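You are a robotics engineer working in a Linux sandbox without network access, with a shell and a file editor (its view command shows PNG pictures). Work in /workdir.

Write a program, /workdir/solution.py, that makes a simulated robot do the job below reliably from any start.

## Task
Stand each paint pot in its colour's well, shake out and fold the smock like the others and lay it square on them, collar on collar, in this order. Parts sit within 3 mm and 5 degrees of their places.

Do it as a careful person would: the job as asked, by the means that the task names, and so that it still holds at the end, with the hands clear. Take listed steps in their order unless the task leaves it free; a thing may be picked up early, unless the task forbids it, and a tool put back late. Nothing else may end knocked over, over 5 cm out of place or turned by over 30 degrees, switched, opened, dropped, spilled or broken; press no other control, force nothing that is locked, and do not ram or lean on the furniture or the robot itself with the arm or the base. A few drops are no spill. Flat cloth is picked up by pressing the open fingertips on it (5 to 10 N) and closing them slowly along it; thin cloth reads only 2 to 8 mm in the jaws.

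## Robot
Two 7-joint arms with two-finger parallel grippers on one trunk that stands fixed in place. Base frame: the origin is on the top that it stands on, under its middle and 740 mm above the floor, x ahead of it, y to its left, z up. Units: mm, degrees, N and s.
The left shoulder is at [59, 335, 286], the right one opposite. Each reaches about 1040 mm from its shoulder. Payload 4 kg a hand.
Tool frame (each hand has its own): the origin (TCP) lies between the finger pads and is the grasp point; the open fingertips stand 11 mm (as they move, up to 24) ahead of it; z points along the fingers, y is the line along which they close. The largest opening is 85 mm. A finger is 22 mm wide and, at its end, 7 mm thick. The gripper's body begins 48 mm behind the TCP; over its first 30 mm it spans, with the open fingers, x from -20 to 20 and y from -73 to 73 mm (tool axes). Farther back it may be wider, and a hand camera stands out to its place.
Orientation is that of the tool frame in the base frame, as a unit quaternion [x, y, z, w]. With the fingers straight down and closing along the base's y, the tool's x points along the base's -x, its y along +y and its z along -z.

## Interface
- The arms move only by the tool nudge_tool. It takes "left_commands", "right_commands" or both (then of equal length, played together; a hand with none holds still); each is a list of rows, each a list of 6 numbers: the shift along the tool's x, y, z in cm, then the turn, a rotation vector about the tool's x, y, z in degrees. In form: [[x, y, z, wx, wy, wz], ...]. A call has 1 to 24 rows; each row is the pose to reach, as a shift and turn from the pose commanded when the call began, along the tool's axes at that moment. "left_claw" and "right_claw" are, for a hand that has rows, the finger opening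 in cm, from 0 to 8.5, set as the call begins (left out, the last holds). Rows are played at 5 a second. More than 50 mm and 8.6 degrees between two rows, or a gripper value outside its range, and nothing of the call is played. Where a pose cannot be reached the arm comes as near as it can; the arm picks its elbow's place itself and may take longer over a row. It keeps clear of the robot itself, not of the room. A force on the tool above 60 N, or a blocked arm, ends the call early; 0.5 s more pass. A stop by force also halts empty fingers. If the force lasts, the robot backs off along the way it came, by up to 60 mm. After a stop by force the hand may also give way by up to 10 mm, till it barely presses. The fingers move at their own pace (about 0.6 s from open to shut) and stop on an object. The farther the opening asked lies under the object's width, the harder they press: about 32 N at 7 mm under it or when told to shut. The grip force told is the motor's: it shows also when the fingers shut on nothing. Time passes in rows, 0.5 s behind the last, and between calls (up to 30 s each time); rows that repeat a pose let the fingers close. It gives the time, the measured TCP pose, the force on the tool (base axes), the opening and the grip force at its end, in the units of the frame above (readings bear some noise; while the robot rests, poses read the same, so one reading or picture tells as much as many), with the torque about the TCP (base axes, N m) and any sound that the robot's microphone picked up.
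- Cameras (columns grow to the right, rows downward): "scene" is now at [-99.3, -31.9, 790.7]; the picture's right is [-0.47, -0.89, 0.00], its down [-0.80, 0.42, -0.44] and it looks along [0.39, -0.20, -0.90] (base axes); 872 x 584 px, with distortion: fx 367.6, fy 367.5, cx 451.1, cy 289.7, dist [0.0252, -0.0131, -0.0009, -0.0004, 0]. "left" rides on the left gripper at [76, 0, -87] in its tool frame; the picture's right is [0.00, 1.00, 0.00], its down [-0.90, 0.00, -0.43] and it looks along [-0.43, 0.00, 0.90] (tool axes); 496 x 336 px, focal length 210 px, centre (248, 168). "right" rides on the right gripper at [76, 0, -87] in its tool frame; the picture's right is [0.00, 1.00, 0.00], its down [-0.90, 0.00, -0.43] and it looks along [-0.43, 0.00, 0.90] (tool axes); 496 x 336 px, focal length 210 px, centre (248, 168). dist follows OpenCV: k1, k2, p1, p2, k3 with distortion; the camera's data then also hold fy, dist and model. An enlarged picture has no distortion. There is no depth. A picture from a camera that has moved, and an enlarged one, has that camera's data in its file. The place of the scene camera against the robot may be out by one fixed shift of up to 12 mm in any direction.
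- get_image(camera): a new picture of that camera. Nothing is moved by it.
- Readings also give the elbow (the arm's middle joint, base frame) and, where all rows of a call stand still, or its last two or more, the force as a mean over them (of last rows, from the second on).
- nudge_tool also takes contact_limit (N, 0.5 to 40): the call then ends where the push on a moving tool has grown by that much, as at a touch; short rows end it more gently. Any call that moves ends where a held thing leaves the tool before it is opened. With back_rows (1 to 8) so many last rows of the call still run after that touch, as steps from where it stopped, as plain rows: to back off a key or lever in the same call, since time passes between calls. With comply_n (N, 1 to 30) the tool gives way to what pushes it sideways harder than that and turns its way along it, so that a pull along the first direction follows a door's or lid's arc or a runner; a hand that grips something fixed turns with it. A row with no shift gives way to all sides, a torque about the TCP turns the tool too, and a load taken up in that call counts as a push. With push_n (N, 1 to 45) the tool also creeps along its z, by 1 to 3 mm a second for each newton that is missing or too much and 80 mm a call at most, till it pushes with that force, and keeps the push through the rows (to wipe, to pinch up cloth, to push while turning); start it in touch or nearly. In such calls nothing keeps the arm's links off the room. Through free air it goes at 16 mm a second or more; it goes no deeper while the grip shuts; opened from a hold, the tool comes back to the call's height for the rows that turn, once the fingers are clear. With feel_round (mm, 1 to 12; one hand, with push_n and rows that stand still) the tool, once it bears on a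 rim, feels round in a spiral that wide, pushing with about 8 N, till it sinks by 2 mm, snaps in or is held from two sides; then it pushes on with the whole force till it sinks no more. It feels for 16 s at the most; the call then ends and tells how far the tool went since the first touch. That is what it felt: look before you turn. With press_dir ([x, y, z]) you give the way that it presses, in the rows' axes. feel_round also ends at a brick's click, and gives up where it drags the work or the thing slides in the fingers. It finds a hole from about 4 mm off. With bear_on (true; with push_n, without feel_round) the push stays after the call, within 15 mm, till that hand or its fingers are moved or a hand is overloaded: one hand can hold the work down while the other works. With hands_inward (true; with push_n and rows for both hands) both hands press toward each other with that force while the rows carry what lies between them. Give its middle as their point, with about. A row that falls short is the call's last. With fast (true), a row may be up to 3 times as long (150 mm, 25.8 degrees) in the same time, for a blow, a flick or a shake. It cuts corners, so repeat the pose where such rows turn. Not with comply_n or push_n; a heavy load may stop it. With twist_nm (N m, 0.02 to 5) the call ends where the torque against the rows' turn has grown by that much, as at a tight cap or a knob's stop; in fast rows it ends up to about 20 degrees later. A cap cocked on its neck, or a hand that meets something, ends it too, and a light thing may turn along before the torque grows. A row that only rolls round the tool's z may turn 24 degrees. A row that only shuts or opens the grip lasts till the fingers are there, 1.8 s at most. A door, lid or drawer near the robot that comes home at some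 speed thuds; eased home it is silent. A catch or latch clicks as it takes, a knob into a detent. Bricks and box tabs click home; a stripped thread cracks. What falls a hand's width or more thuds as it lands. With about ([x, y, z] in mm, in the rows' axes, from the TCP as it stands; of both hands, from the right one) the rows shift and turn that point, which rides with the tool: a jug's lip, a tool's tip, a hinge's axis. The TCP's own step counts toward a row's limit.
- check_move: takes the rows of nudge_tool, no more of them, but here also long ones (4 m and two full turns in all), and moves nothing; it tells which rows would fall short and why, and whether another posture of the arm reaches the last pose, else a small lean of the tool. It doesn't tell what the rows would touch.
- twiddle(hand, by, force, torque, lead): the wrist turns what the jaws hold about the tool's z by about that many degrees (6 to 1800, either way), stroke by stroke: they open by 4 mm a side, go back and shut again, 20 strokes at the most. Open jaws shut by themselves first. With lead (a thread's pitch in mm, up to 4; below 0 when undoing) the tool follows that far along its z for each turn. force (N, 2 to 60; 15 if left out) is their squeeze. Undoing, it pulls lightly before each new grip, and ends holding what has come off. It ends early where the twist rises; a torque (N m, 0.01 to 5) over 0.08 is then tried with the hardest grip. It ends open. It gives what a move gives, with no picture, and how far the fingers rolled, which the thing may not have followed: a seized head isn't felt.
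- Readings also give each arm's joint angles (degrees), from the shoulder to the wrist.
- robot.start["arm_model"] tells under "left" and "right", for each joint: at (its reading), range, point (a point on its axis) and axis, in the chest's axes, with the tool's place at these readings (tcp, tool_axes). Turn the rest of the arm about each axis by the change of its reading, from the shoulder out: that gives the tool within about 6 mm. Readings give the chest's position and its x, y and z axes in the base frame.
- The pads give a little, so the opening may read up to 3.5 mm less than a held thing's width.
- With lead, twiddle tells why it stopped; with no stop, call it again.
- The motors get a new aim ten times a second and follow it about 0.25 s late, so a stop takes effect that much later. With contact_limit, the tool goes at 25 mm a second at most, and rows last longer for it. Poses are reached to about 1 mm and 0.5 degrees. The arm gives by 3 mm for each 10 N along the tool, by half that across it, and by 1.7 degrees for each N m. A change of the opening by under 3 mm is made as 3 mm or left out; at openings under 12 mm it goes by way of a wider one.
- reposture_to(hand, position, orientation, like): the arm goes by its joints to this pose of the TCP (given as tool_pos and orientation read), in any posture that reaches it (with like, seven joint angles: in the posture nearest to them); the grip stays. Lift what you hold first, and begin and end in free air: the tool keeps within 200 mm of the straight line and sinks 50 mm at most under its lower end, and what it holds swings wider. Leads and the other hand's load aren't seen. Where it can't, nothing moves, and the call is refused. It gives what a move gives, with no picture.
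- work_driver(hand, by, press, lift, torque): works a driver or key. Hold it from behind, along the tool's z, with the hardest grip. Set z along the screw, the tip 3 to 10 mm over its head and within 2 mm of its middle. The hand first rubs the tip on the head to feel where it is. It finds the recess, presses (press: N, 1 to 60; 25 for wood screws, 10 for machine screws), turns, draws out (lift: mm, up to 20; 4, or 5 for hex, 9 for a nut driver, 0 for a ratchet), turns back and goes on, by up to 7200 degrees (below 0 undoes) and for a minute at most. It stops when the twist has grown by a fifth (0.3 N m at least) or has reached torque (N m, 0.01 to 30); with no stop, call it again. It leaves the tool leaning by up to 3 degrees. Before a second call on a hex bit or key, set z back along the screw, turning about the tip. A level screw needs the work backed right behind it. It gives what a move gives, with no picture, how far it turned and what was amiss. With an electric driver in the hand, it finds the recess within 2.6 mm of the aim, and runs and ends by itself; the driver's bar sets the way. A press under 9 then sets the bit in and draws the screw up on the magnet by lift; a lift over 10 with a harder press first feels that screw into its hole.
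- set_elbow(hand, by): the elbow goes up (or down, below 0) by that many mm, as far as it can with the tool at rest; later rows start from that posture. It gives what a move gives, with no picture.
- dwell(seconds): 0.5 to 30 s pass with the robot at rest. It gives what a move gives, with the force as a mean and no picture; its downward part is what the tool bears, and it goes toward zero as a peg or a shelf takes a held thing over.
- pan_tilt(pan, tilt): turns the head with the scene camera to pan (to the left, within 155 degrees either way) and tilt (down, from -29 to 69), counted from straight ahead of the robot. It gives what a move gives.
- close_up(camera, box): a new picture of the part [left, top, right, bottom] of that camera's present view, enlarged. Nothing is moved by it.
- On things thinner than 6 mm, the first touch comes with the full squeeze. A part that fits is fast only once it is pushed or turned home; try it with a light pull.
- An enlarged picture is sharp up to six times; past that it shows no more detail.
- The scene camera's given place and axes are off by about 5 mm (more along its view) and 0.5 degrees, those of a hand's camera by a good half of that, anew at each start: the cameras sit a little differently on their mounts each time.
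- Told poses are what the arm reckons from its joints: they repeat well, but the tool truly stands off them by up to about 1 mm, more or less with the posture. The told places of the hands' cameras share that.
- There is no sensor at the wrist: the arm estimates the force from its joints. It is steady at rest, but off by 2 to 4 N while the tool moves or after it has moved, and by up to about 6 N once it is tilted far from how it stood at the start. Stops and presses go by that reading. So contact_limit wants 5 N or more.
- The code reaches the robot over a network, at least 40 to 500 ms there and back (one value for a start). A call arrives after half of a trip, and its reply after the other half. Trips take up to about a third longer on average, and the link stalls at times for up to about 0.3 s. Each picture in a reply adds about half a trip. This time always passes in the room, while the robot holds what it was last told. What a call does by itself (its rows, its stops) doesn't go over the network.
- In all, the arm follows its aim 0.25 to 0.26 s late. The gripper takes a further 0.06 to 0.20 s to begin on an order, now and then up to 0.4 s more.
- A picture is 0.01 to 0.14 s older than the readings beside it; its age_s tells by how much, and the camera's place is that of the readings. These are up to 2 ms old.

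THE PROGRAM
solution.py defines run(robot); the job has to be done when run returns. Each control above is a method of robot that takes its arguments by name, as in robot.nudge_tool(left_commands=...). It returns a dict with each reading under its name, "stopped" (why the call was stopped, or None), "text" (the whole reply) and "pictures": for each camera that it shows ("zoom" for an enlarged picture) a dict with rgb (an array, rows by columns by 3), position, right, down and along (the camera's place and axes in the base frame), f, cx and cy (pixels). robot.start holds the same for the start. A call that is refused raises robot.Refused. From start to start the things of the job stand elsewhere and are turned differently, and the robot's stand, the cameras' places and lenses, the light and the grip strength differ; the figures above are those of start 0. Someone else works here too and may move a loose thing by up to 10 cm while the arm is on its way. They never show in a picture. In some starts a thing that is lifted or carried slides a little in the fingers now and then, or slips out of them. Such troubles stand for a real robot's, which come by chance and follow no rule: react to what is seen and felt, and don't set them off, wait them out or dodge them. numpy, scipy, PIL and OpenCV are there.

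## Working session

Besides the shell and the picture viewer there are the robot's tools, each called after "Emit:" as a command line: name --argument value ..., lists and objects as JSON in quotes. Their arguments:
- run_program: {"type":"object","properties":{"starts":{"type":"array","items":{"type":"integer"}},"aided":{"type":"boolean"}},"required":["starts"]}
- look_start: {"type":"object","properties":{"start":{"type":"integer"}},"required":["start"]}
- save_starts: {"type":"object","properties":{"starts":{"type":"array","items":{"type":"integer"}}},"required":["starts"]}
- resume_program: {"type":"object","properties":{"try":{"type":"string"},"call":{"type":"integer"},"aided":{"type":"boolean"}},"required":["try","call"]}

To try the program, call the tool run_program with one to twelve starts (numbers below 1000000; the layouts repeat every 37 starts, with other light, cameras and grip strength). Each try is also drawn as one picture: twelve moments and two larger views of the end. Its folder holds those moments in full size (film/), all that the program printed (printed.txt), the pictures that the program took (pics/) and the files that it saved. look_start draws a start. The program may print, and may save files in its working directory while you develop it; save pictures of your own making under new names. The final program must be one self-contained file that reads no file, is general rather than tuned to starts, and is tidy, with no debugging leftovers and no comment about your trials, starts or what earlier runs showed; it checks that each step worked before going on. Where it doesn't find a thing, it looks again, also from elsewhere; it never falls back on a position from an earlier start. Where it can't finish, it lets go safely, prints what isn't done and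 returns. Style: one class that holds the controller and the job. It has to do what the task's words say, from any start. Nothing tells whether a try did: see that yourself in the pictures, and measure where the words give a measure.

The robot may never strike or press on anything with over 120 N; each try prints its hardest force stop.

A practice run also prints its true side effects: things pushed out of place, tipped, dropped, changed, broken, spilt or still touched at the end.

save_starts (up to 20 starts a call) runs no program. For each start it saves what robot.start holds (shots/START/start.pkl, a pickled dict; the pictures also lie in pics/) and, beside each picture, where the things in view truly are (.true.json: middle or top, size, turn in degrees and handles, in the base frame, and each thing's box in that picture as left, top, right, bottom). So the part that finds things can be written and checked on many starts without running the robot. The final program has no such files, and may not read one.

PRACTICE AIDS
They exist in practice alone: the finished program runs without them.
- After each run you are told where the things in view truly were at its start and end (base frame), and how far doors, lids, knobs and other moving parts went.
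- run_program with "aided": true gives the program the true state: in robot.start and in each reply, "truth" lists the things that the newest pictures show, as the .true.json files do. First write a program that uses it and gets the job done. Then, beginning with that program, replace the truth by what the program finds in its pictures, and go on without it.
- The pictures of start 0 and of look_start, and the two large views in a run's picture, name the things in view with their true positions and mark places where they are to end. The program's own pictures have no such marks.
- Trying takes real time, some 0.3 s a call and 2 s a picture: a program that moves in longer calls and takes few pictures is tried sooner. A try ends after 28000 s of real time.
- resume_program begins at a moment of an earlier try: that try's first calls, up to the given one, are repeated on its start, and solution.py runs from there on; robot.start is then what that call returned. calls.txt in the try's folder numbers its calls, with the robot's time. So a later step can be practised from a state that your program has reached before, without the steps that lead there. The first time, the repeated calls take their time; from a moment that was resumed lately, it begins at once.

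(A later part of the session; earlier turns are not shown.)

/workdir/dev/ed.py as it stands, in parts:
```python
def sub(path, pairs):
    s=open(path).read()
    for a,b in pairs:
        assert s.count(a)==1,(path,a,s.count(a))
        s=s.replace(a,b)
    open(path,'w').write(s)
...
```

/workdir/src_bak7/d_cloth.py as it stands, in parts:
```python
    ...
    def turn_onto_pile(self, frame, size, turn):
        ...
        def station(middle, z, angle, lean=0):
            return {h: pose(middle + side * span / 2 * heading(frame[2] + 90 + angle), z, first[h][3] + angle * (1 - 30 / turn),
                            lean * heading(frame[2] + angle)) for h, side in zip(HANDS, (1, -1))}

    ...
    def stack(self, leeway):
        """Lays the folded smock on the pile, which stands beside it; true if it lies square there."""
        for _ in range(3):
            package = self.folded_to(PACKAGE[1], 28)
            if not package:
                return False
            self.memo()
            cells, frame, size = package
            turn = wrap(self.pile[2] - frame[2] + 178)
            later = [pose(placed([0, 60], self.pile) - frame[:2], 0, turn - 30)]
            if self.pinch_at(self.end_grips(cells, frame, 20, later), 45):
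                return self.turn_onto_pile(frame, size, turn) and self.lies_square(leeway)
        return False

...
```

```bash
cd /workdir && sed -n 280,540p src/d_cloth.py; cat dev/full.py dev/lint.py dev/trace.py dev/res.py
```

```text
            self.follow([self.carry(40, 230 + rise, span, middle, yaws), self.carry(-170, 200 + rise, span, middle, yaws),
                         self.carry(fold, 95 + 1.3 * rise, span, middle, yaws)], step=35)
            flap = rise + [28, 0]
            self.follow([self.carry(fold, 48 + rise, span, middle, yaws, -5),
                         self.carry(fold + 23 + flap, 32 + flap / 3, span, middle, yaws, -28),
                         self.carry(fold + 38 + flap, 18, span, middle, yaws, -35)], step=18)
            self.smock = self.spot(self.far + fold + 150, middle - 40)
        taut = bool(held) and held[0] > 335 and self.holds_cloth(*HANDS)
        self.put_down(self.forward)
        return taut

    # ---------------------------------------------------------------- folding

    def trailed(self, frame, edges):
        """A strip's frame, turned about the hem to where the head sees the edges of its collar end."""
        flat = grid((0, 0), 1, 1 / 150) * [150, 45] + [0, SHOULDERS]
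        points = lifted(placed(flat, frame), 8)
        picture = self.enlarge('scene', self.look('scene'), points[150, 150], 130)
        self.keep('trail', picture, frame=frame, edges=edges, cam='scene')
        share = tidy(yellow(sample(picture, points)), 2, 2).mean(1)
        slope = np.gradient(cv2.GaussianBlur(share, (1, 0), 1, sigmaY=3).ravel())
        shifts = np.arange(-36, 37)
        match = np.interp(shifts - edges[1], flat[:, 0, 0], slope) - np.interp(shifts + edges[0], flat[:, 0, 0], slope)
        self.note('trail', shifts[match.argmax()], match.max().round(3))
        return frame - [0, 0, np.degrees(shifts[match.argmax()] / SHOULDERS) * (match.max() > 0.05)]

    def fold_over(self, frame, goal, line, height, edges=None):
        """Draws the pinched smock from its frame to another and folds what is held over a line; true if the hands held on.

        The line (offset, heading) is given in the smock's frame. If its edges are given, the fold follows them.
        """
        first = {h: self.where(h) for h in HANDS}
        drawn = {h: pose(placed(local(p[:2], frame), goal), 35, p[3] + wrap(goal[2] - frame[2])) for h, p in first.items()}

        def station(share, rise, lean):
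            ways = {h: placed(mirrored(local(p[:2], goal), *line)[0], goal) - p[:2] for h, p in drawn.items()}
            return {h: pose(drawn[h][:2] + share * way, height + rise * norm(way) / 2, drawn[h][3], -lean * way / norm(way))
                    for h, way in ways.items()}

        self.follow([{h: pose(0.9 * p[:2] + 0.1 * drawn[h][:2], 35, p[3], p[4:]) for h, p in first.items()}, drawn], step=30)
        self.follow([station(0.2, 0.5, 0)], step=22)
        if edges is not None:
            goal = self.trailed(goal, edges)
        self.follow([station(0.5, 0.7, 10), station(0.8, 0.4, 28), station(1, 0, 35)], step=22)
        held = self.holds_cloth(*HANDS)
        self.release(heading(bearing(self.where('right')[:2] - drawn['right'][:2])))
        return held

    def lane(self):
        """Where the collar end is to lie when the smock is folded: between the holder and the table's edge."""
        ahead = self.far - 118
        shoulder = self.shoulder['left'][:2]
        return self.spot(ahead, shoulder @ self.leftward - np.sqrt(595 ** 2 - (ahead - shoulder @ self.forward) ** 2))

    def fold_far_side(self, frame, crease, neck):
        """Folds in the held side of a smock whose near side is folded in, and draws it in line with the lane."""
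        taper = np.degrees((np.clip(2 * neck + 14, PACKAGE[0] - 2, PACKAGE[0] + 8) - HEM_WIDTH) / 2 / 340)
        hem = frame[:2] - (mirrored(frame[:2], *crease)[1] + HEM_WIDTH / 2) * heading(crease[1])
        goal = np.r_[hem + self.forward * ((self.lane() - hem) @ self.forward), bearing(-self.leftward)]
        self.smock = placed([0, PACKAGE[1]], goal)
        return self.fold_over(np.r_[hem, crease[1] + 90 + taper], goal, (HEM_WIDTH / 2 + 11, 180 + taper), 18)

    def sleeve_shows(self, outline, frame, side):
        """Whether a smock's outline runs round one of its sleeves, as far as that is on the table."""
        sleeve = placed(np.linspace(HALF_OUTLINE[3:5], HALF_OUTLINE[4:6], 6).reshape(-1, 2) * [side, 1], frame)
        return (norm(sleeve[:, None] - outline).min(1) * self.on_table(sleeve, 10)).mean() < 20

    def fold_sides(self):
        """Shakes the smock out and lays it anew till it is flat and face down, then folds its sides in; true if done."""
        taut, misses, lays = False, 0, 0
        for turn in range(18):
            found = self.find_smock()
            if not found:
                return False
            self.memo()
            cells, outline, picture = found
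            frame, crease, misfit = fit_smock(outline, straight_side(cells, bearing(-self.forward)))
            side = min((1, -1), key=lambda s: mirrored(placed([[160 * s, 0], [190 * s, 338]], frame), *crease)[1].max())
            hem, neck = -mirrored(np.array([placed([0, 25], frame), neck_middle(cells, frame, side)]), *crease)[1]
            tucked = max(norm(cells - tip).min() for tip in placed(HALF_OUTLINE[6] * [[1, 1], [-1, 1]], frame))
            body = patch_tones(picture, frame, [70 * side, 135], [60, 95], 8)
            flaws = np.array([misfit - 5, abs(hem - 79) - 14, abs(neck - 91) - 12, tucked - 17, wrinkles(body) - 7])
            self.note('fit', frame, np.array(crease), 'misfit %.1f hem %.0f neck %.0f area %.0f' % (misfit, hem, neck, len(cells) * .09), flaws, paint(body).sum() > 35, taut)
            spread = self.sleeve_shows(outline, frame, side) and len(cells) * 9 > 70000 and misses < 2
            face_down = paint(body).sum() < 35
            ready = taut and face_down and (flaws < turn * np.array([0.1, 0.6, 0.6, 0.5, 0.25])).all()
            if not spread or heading(frame[2]) @ self.leftward > 0 or lays > 6 - 2 * face_down and not ready:
                # A sleeve's tip is wanted. While none shows, the other tips are taken by turns, which lets it fall out.
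                way = (self.leftward, self.forward)[turn % 2] * (len(cells) * 9 > 45000)
                origin = placed([-200 * side, 0], frame) if spread else cells.mean(0) - 300 * way
                taut, lays = False, 0
                held = self.take_ends(self.tip_grip('right', cells, origin, 32 + 10 * misses), cells.mean(0))
                if held:
                    self.lay_open()
            else:
                held = self.pinch_at(self.side_grips(cells, frame, side), 30)
                if held and ready:
                    return self.fold_far_side(frame, crease, neck)
                if held:
                    taut, lays = self.lay_side(frame), lays + 1
            misses = 0 if held else misses + 1
        return False

    def end_grips(self, cells, frame, height, later):
        """The pinches at both corners of a folded smock's end (the frame's origin); the left hand takes the far one."""
        flat = local(cells, frame)
        edges = np.percentile(flat[flat[:, 1] < 40, 0], [3, 97])
        corners = edges.mean() + np.clip(np.ptp(edges) / 2 - 4, 66, 72) * np.array([-1, 1])
        points = placed([[side, flat[abs(flat[:, 0] - side) < 8, 1].min(initial=20) + 8] for side in corners], frame)
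        points = sorted(points, key=lambda point: -point @ self.forward)
        return {h: (lifted(point, height), frame[2], later) for h, point in zip(HANDS, points)}

    def fold_hem(self):
        """Draws the strip into the lane and folds its hem up toward the collar; true if done."""
        for _ in range(3):
            strip = self.folded_to(HALF_OUTLINE[:, 1].max(), 8)
            if not strip:
                return False
            self.memo()
            cells, frame, size = strip
            if not abs(local(neck_middle(cells, frame, -1), frame)[0]) < 20:
                return False
            goal = np.r_[self.lane() + size[1] * self.leftward, bearing(-self.leftward)]
            crease = size[1] - PACKAGE[1] - 14
            later = [pose(placed([0, along], goal) - frame[:2], 0, 0, lean * self.leftward) for along, lean in ((0, 0), (2 * crease, 35))]
            if self.pinch_at(self.end_grips(cells, frame, 10, later), 30):
                self.smock = self.lane() + self.leftward * PACKAGE[1] / 2
                edges = sides(local(cells, frame), range(SHOULDERS - 45, SHOULDERS + 46, 10)).mean(0)
                return self.fold_over(frame, goal, (crease, 90), 26, edges)
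        return False

    # ---------------------------------------------------------------- piling

    def push_board(self, goal, side, gap):
        """Pushes the pile's board toward a frame by a long edge, going down this far behind it.

        Both open fingers push, which steers it. Where that is out of reach, the shut fingers push it a short way.
        """
        def behind(frame, distance, z):
            way = side * heading(frame[2] + 90)
            return pose(frame[:2] - way * (PILE_BOARD[0] / 2 + 11 + distance), z, bearing(-way), lean * way)

        opening, low = 85, -9
        for lean in (8, 0, -8):
            if self.in_reach('right', behind(self.pile, gap, 20)):
                break
        else:
            opening, low, goal = 0, 8, np.r_[placed([-110 * side, 0], self.pile), self.pile[2]]
        self.travel('right', behind(self.pile, gap, 130), opening, 170)
        self.move({'right': behind(self.pile, gap, low + 30)}, step=22, contact_limit=15)
        if self.move({'right': behind(self.pile, gap, low)}, step=8, contact_limit=10):
            frames = steered(self.pile, goal, side)
            self.move({'right': [behind(frame, 0, low) for frame in frames]}, step=17)
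            self.pile = frames[-1]
        self.move({'right': [behind(self.pile, gap, self.where('right')[2] + 3), behind(self.pile, gap + 15, 170)]})

    def slide_pile(self, goal):
        """Slides the pile on its board along the table to a frame; true if it is seen there."""
        side = np.sign((goal[:2] - self.pile[:2]) @ heading(self.pile[2] + 90))
        for gap in (15, 15, 15, 6, 24):
            if side * (goal[:2] - self.pile[:2]) @ heading(goal[2] + 90) < 25:
                break
            self.push_board(goal, side, gap)
            if not self.find_pile():
                return False
        return abs(local(self.pile[:2], goal)[0]) < 35 and abs(wrap(self.pile[2] - goal[2])) < 22

    def landing(self, frame, size):
        """Where the pile is to stand for both hands to reach it, beside the folded smock."""
        aside = min(placed([0, size[1]], frame) @ self.leftward - 140, self.holder() @ self.leftward - 265)
        ahead = max(self.pile[:2] @ self.forward, self.shoulder['right'][:2] @ self.forward + 280)
        return np.r_[self.spot(min(ahead, self.far - 135), aside), bearing(-self.forward)]

    def turn_onto_pile(self, frame, size, turn):
        """Lifts the smock that is held by its fold (the frame's origin), turns it and draws it onto the pile."""
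        first = {h: self.where(h) for h in HANDS}
        span = norm(first['left'][:2] - first['right'][:2]) + 2

        def station(middle, z, angle, lean=0):
            return {h: pose(middle + side * span / 2 * heading(frame[2] + 90 + angle), z, first[h][3] + angle * (1 - 25 * side / turn),
                            lean * heading(frame[2] + angle)) for h, side in zip(HANDS, (1, -1))}

        outward = -heading(self.pile[2])
        top, near, end = placed([0, 140], frame), self.pile[:2] - 150 * outward, size[1] / 2 - 33
        lift = [station(placed([0, along], frame), z, 0) for along, z in ((25, 70), (70, 150), (130, 230), (140, 300))]
        swing = [station(top + share * (near - top), 305, turn * min(1, 1.5 * share)) for share in (1 / 3, 2 / 3, 1)]
        lay = [station(self.pile[:2] + along * outward, PILE_TOP + z, turn, lean) for along, z, lean in (
            (-150, size[1] - 30, 0), (-105, size[1] - 35, 0), (end - 115, 140, 0), (end - 55, 90, 12), (end - 15, 45, 25), (end, 20, 30))]
        self.follow(lift + swing, step=42)
        self.follow(lay, step=26)
        held = self.holds_cloth(*HANDS)
        self.release(outward)
        self.smock = None
        return held

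    def stack(self, leeway):
        """Lays the folded smock on the pile, which stands beside it; true if it lies square there."""
        for _ in range(3):
            package = self.folded_to(PACKAGE[1], 28)
            if not package:
                return False
            self.memo()
            cells, frame, size = package
            turn = wrap(self.pile[2] - frame[2] + 180)
            later = [pose(placed([0, 60], self.pile) - frame[:2], 0, turn - 25)]
            if self.pinch_at(self.end_grips(cells, frame, 20, later), 45):
                return self.turn_onto_pile(frame, size, turn) and self.lies_square(leeway)
        return False

    def take_off_pile(self):
        """Takes the smock back from the pile, unless most of it is seen beside it."""
        for _ in range(3):
            found = self.find_smock()
            if found and len(found[0]) * 9 > 15000:
                return
            middle = placed([0, 40], self.pile)
            if self.take_ends({'right': (lifted(middle, PILE_TOP + 15), self.pile[2])}, middle):
                self.lay_open()
                return

    def put_smock_away(self):
        """Shakes out, folds and piles the smock, anew if it comes out untidy; gives what isn't done."""
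        if not self.find_pile():
            return ['the pile was not found, so the smock is not folded']
        home = self.pile
        for attempt in range(ATTEMPTS):
            if attempt:
                self.take_off_pile()
            package = self.fold_sides() and self.fold_hem() and self.folded_to(PACKAGE[1], 28)
            stacked = package and self.find_pile() and self.slide_pile(self.landing(*package[1:])) and self.stack(attempt)
            self.memo()
            self.slide_pile(home)
            away = norm(self.pile[:2] - home[:2])
            if stacked or away > 80:
                break
        return ['the smock does not lie neatly folded on the pile'] * (not stacked) + ['the pile is out of place'] * int(away > 50)

    # ---------------------------------------------------------------- the job

    def run(self):
        if not self.survey():
            print('Not done: the table and the wells were not found, so nothing was moved.')
            return
        for hand in HANDS:
            self.unwind(hand)
        self.find_wall(self.look('left'))
        self.note('wall', self.left, self.holder() @ self.leftward + 530)
        undone = ['the smock is not folded']
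        if all(self.calibrate(hand) or self.calibrate(hand) for hand in HANDS) and self.stand_pots():
            undone = self.put_smock_away()
            if self.check_wells(COLOURS):
                self.stand_pots()
        undone += [f'the {colour} pot is not in its well' for colour in COLOURS if colour not in self.seated]
        for hand in HANDS:
            self.park(hand)
        print(f'Not done: {"; ".join(undone)}.' if undone else 'Done.')
ATTEMPTS = 3
class Late(Exception): pass
class Timed(Traced):
    def memo(s):
        if time.time() - s.t0 > 5000: raise Late()
        super().memo()
def run(robot):
    j = Timed(robot)
    try: j.run()
    except Late: print('LATE')
    log('TRUTH end', j.truth)
import ast,sys,builtins,symtable
f=sys.argv[1]; src=open(f).read(); tree=ast.parse(src)
top=symtable.symtable(src,f,'exec'); G={s.get_name() for s in top.get_symbols() if s.is_assigned() or s.is_imported() or s.is_namespace()}|set(dir(builtins))
usedG=set()
def walk(t):
    for s in t.get_symbols():
        if s.is_global() and s.is_referenced():
            usedG.add(s.get_name())
            if s.get_name() not in G: print('undefined',s.get_name(),'in',t.get_name())
    for c in t.get_children(): walk(c)
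walk(top)
print('unused globals',G-set(dir(builtins))-usedG)
for fn in ast.walk(tree):
    if isinstance(fn,ast.FunctionDef):
        st={n.id for n in ast.walk(fn) if isinstance(n,ast.Name) and isinstance(n.ctx,ast.Store)}|{a.arg for a in fn.args.args}
        ld={n.id for n in ast.walk(fn) if isinstance(n,ast.Name) and isinstance(n.ctx,ast.Load)}
        if st-ld-{'_','self'}: print('unused in',fn.name,st-ld-{'_','self'})
cls=[c for c in tree.body if isinstance(c,ast.ClassDef)][0]
M={m.name:m for m in cls.body if isinstance(m,ast.FunctionDef)}
A={n.attr for n in ast.walk(cls) if isinstance(n,ast.Attribute) and isinstance(n.ctx,ast.Store)}
U={n.attr for n in ast.walk(cls) if isinstance(n,ast.Attribute) and isinstance(n.value,ast.Name) and n.value.id=='self' and isinstance(n.ctx,ast.Load)}
print('missing attrs',U-A-set(M)); print('unused methods',set(M)-U)
for n in ast.walk(cls):
    if isinstance(n,ast.Call) and isinstance(n.func,ast.Attribute) and isinstance(n.func.value,ast.Name) and n.func.value.id=='self' and n.func.attr in M:
        m=M[n.func.attr]; k=len(m.args.args)-(not m.decorator_list)
        if any(isinstance(a,ast.Starred) for a in n.args) or m.args.vararg: continue
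        if not k-len(m.args.defaults)<=len(n.args)+len([x for x in n.keywords if x.arg in [a.arg for a in m.args.args]])<=k: print('arity',n.func.attr,n.lineno)
print('long lines',[i+1 for i,l in enumerate(src.split('\n')) if len(l)>130])
import time, pickle, os
np.set_printoptions(precision=1, suppress=True, linewidth=220)
def log(*a, **k):
    with open('log.txt', 'a') as f: print(*a, file=f)
class Traced(Job):
    n = 0; truth = None; quiet = False; t0 = time.time()
    def __init__(s, robot):
        if 'arm_model' not in robot.start:
            robot.start['arm_model'] = pickle.load(open('/workdir/shots/1/start.pkl', 'rb'))['arm_model']
        s.truth = robot.start.get('truth')
        super().__init__(robot)
    def call(s, control, **k):
        t = time.time()
        try: o = super().call(control, **k)
        except s.robot.Refused as e:
            log(f'[-] {control} REFUSED {e}', flush=True); raise
        s.n += 1
        if o.get('truth'): s.truth = o['truth']
        msg = f'[{s.n}] {control} {k.get("camera", "")} real={time.time()-t:.1f}/{time.time()-s.t0:.0f}'
        if 'left_tool_pos' in o:
            msg += f' t={o["t"]} {o["stopped"] or ""} ' + ' '.join(f'{a}={v}' for a, v in k.items() if 'commands' not in a and a not in ('position', 'orientation', 'like'))
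            for h in HANDS:
                if h+'_commands' in k or k.get('hand') == h:
                    msg += f'\n      {h[0].upper()} n={len(k.get(h+"_commands", []))} {s.where(h)} w={o[h+"_grip_width"]} F={o[h+"_wrist_force"]} q={[round(x) for x in o[h+"_joint angles"]]}'
            extra = [l for l in o['text'].split('\n') if l.split(':')[0] not in o and l != o['stopped']]
            if extra: msg += '\n      ' + ' | '.join(extra)
        elif control == 'check_move': msg += ' ' + o['text']
        log(msg)
        return o
    def move(s, ways, *a, **k):
        ok = super().move(ways, *a, **k)
        if not ok: log('   SHORT', {h: (w if isinstance(w, np.ndarray) else w[-1]) for h, w in ways.items()}, flush=True)
        return ok
    def note(s, *things): log('NOTE', *things)
    def keep(s, name, picture, **more):
        p = {k: v for k, v in picture.items() if k != 'tones'}
        p.update(more, truth=s.truth, table=dict(s.table_colour), state={k: v for k, v in s.state.items() if k != 'pictures'})
        pickle.dump(p, open(f'{s.n:03d}_{name}.pkl', 'wb'))
    def memo(s):
        s.grip({'right': None})
        s.at = {k: s.state[k] for k in ('t', 'left_tool_pos', 'right_tool_pos')}
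        pickle.dump({k: v for k, v in s.__dict__.items() if k not in ('robot', 'state', 'truth')}, open(f'memo_{s.n:03d}.pkl', 'wb'))
    def recall(s, path):
        s.__dict__.update(pickle.load(open(path, 'rb')))
import glob
def resumed(robot):
    j = Traced(robot)
    best = (1e9, None)
    for f in glob.glob('/workdir/runs/*/memo_*.pkl'):
        if int(f.split('/')[3][:3]) < 29: continue
        near = [g for g in glob.glob(f.rsplit('/', 1)[0] + '/[0-9]*.pkl') if abs(int(g.rsplit('/', 1)[1][:3]) - int(f[-7:-4])) <= 1]
        m = pickle.load(open(f, 'rb'))
        s = m.get('at') or (pickle.load(open(near[-1], 'rb'))['state'] if near else None)
        if s is None: continue
        d = sum(norm(np.subtract(s[h + '_tool_pos'], robot.start[h + '_tool_pos'])) for h in HANDS) + abs(s['t'] - robot.start['t'])
        best = min(best, (d, f))
    j.recall(best[1]); log('MEMO', best)
    return j
def watch(j, target, frm=-100, dist=330, lean=65):
    """puts the left hand where its camera sees the target from the side"""
    d = np.r_[heading(frm) * np.sin(np.radians(lean)), -np.cos(np.radians(lean))]
    tip = np.array(target, float) - d * dist + [0, 0, 0]
    j.travel('left', pose(tip, max(tip[2], 90), frm, heading(frm) * lean), 85, 200)
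def snap(j, name, target=None, reach=170, cam='left'):
    p = j.call('get_image', camera=cam)['pictures'][cam]
    if target is not None:
        c = project(p, np.array(target, float)); r = reach * p['f'] / norm(np.array(target) - p['position'])
        h, w = p['rgb'].shape[:2]
        box = [max(0, c[0] - r * 1.3), max(0, c[1] - r * .9), min(w, c[0] + r * 1.3), min(h, c[1] + r * .9)]
        if box[2] - box[0] > 20 and box[3] - box[1] > 20:
            p = j.call('close_up', camera=cam, box=[int(x) for x in box])['pictures']['zoom']
    p['rgb'] = cv2.resize(p['rgb'], (496, int(496 * p['rgb'].shape[0] / p['rgb'].shape[1])))
    j.keep(name, p, raw=True)
def tell(j, what):
    t = [t for t in j.truth or [] if 'smock' in t['name']]
    log('TRUTH', what, t)
def final(j):
    j.keep('final', j.overlook(j.pile[:2], -90), centre=j.pile[:2], z=70, reach=180); tell(j, 'final')
```

```bash
cd /workdir && cat dev/ed.py && cp -r src src_bak8 && python - <<'E'
import sys; sys.path.insert(0,'dev')
from ed import sub
sub('src/d_cloth.py',[("angle * (1 - 25 * side / turn)","angle * (1 - 30 / turn)"),("frame[2] + 180)\n            later","frame[2] + 178)\n            later"),("0, turn - 25)]","0, turn - 30)]")])
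E
diff src_bak7/d_cloth.py src/d_cloth.py; for f in src/*.py; do awk -v f=$f 'length>120 && !/self\.(note|keep|memo)\(/ {print f":"NR": "length}' $f; done | wc -l; for f in src/*.py; do awk -v f=$f 'length>120 && !/self\.(note|keep|memo)\(/ {print f":"NR": "$0}' $f; done; which black autopep8 flake8 pyflakes pycodestyle; nproc
```

```text
def sub(path, pairs):
    s=open(path).read()
    for a,b in pairs:
        assert s.count(a)==1,(path,a,s.count(a))
        s=s.replace(a,b)
    open(path,'w').write(s)
def between(path, a, b, new):
    s=open(path).read(); i=s.index(a); k=s.index(b,i) if b else len(s)
    open(path,'w').write(s[:i]+new+s[k:])
94c94
<                       abs(neck - [0, NECK_ON_PILE]) - 23, 2 * creases - 16]
---
>                       abs(neck - [0, NECK_ON_PILE]) - [23, 17], 2 * creases - 16]
274c274
<         rise = np.array([0, abs(local(self.where('right')[:2], frame)[0]) - 138])
---
>         rise = np.array([0, abs(local(self.where('right')[:2], frame)[0]) - 140])
361c361
<             flaws = np.array([misfit - 5, abs(hem - 79) - 14, abs(neck - 89) - 15, tucked - 17, wrinkles(body) - 7])
---
>             flaws = np.array([misfit - 5, abs(hem - 79) - 14, abs(neck - 91) - 12, tucked - 17, wrinkles(body) - 7])
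367,368c367,369
<                 # A sleeve's tip is wanted. While none shows, the ends are swapped, which lets it fall out.
<                 origin = placed([-200 * side, 0], frame) if spread else cells.mean(0) - 300 * self.leftward * (len(cells) * 9 > 45000)
---
>                 # A sleeve's tip is wanted. While none shows, the other tips are taken by turns, which lets it fall out.
>                 way = (self.leftward, self.forward)[turn % 2] * (len(cells) * 9 > 45000)
>                 origin = placed([-200 * side, 0], frame) if spread else cells.mean(0) - 300 * way
35
src/a_head.py:295:                   for turn in range(sector, sector + 60, 6) for depth in range(0, 240, 15) for aside in range(-60, 61, 20)]
src/a_head.py:319:     return placed(flat[flat[:, 1] > flat[:, 1].max() - 4].mean(0) * [side, 1], frame) if len(flat) else frame[:2] + np.nan
src/a_head.py:336:         np.log(np.nan_to_num(sample(picture, lifted(placed(necks[:, None] + scale * arc, frame), height))[..., 0], nan=1) + 0.05)
src/a_head.py:367:     return [np.r_[curve(share), wrap(bearing(side * curve(share, 1)) - 90)] for share in np.linspace(0, 1, int(length / 48) + 2)]
src/b_core.py:71:             joints = [self.shoulder[hand] * [1, 1, 0], self.shoulder[hand], *self.posture(hand, p)[:2], p[:3] - 150 * axes(p)[:, 2]]
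src/b_core.py:72:             balls.append(np.vstack([np.linspace(joints[:-1], joints[1:], 9).reshape(-1, 3), p[:3] + HAND_BALLS[:, :3] @ axes(p).T]))
src/b_core.py:83:             return {h: pose_of(p[:3], swing(lean) @ axes(p)) for (h, p), lean in zip(poses.items(), leans.reshape(2, 2))}
src/b_core.py:168:         astray = joints[5] < 0 or joints[1] < 3 and here[2] > 300 or self.by_wall(hand) and drift[:2] @ self.leftward > 18
src/b_core.py:226:         """A pose whose camera, at this height, has a point in the middle of its free view, from as steeply as it can."""
src/c_pots.py:132:                 if max(roundness, straightness) < 0.5 or not painted(sample(zoom, lifted(grid(body, 13, 1), body[2])), colour):
src/c_pots.py:160:             if roll < 150 and self.wall_room(p) > 0 and all(self.in_reach(hand, p + [0, 0, z, 0, 0, 0]) for z in (0, 70)):
src/c_pots.py:212:         """Poses that lift a pot; near the table's edge it is first drawn in, where there is room, so it can't fall off."""
src/c_pots.py:215:         others = np.reshape([point for c, point in self.pots.items() if c != colour] + list(self.wells.values()), (-1, 1, 2))
src/c_pots.py:218:             path = np.linspace(start, start + np.r_[share * short * (np.tan(np.radians(turn)) * self.leftward - self.forward), 10, 0, 0, 0], 8)
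src/c_pots.py:242:         if self.travel(hand, above + [0, 0, 15, 0, 0, 0], height=CARRY_HEIGHT) and self.move({hand: above}, step=8, rest=1):
src/c_pots.py:301:         """Looks for a plain, level lid from two slants, which tell a pot in the well from one that leans or is on the rim."""
src/d_cloth.py:119:                     options.append((abs(twist) / 15 + abs(pitch) / 10 + abs(roll) / 200 + heading(p[3]) @ self.leftward / 2, p))
src/d_cloth.py:141:             ways[hand] = [pose(here, max(here[2], 130), here[3], here[4:]), pose(p, 130, p[3], p[4:]), p + [0, 0, 22, 0, 0, 0]]
src/d_cloth.py:171:             marks = [np.r_[self.spot(self.far - back, left - 230), z] for back, z in ((80, max(here[2], 300)), (min(depth, 320), 70))]
src/d_cloth.py:179:         return {h: pose(self.spot(self.far + ahead[i], middle + (0.5 - i) * span), heights[i], yaws[i], lean * self.forward)
src/d_cloth.py:197:         """Lifts the smock off its middle by one grip, trails it and takes its farthest tip as well; true if both hold."""
src/d_cloth.py:207:         self.move({'right': [pose(start, 400, along - 60), pose(self.spot(self.far - 150, left - 455), 200, along - 90)]})
src/d_cloth.py:210:             self.travel('left', self.view_pose('left', np.r_[self.spot(self.far - 140, left - 110), 0], 450, along - 90), 85)
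src/d_cloth.py:250:                          self.carry(end, 14, short, min(middle + (span - short) / 2, left - 15 - short / 2), yaws)], step=35)
src/d_cloth.py:280:             self.follow([self.carry(40, 230 + rise, span, middle, yaws), self.carry(-170, 200 + rise, span, middle, yaws),
src/d_cloth.py:307:         """Draws the pinched smock from its frame to another and folds what is held over a line; true if the hands held on.
src/d_cloth.py:312:         drawn = {h: pose(placed(local(p[:2], frame), goal), 35, p[3] + wrap(goal[2] - frame[2])) for h, p in first.items()}
src/d_cloth.py:316:             return {h: pose(drawn[h][:2] + share * way, height + rise * norm(way) / 2, drawn[h][3], -lean * way / norm(way))
src/d_cloth.py:319:         self.follow([{h: pose(0.9 * p[:2] + 0.1 * drawn[h][:2], 35, p[3], p[4:]) for h, p in first.items()}, drawn], step=30)
src/d_cloth.py:348:         """Shakes the smock out and lays it anew till it is flat and face down, then folds its sides in; true if done."""
src/d_cloth.py:404:             later = [pose(placed([0, along], goal) - frame[:2], 0, 0, lean * self.leftward) for along, lean in ((0, 0), (2 * crease, 35))]
src/d_cloth.py:459:             return {h: pose(middle + side * span / 2 * heading(frame[2] + 90 + angle), z, first[h][3] + angle * (1 - 30 / turn),
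src/d_cloth.py:467:             (-150, size[1] - 30, 0), (-105, size[1] - 35, 0), (end - 115, 140, 0), (end - 55, 90, 12), (end - 15, 45, 25), (end, 20, 30))]
src/d_cloth.py:509:             stacked = package and self.find_pile() and self.slide_pile(self.landing(*package[1:])) and self.stack(attempt)
src/d_cloth.py:515:         return ['the smock does not lie neatly folded on the pile'] * (not stacked) + ['the pile is out of place'] * int(away > 50)
2which: no black in (/usr/local/sbin:/usr/local/bin:/usr/sbin:/usr/bin:/sbin:/bin)
which: no autopep8 in (/usr/local/sbin:/usr/local/bin:/usr/sbin:/usr/bin:/sbin:/bin)
which: no flake8 in (/usr/local/sbin:/usr/local/bin:/usr/sbin:/usr/bin:/sbin:/bin)
which: no pyflakes in (/usr/local/sbin:/usr/local/bin:/usr/sbin:/usr/bin:/sbin:/bin)
which: no pycodestyle in (/usr/local/sbin:/usr/local/bin:/usr/sbin:/usr/bin:/sbin:/bin)
```

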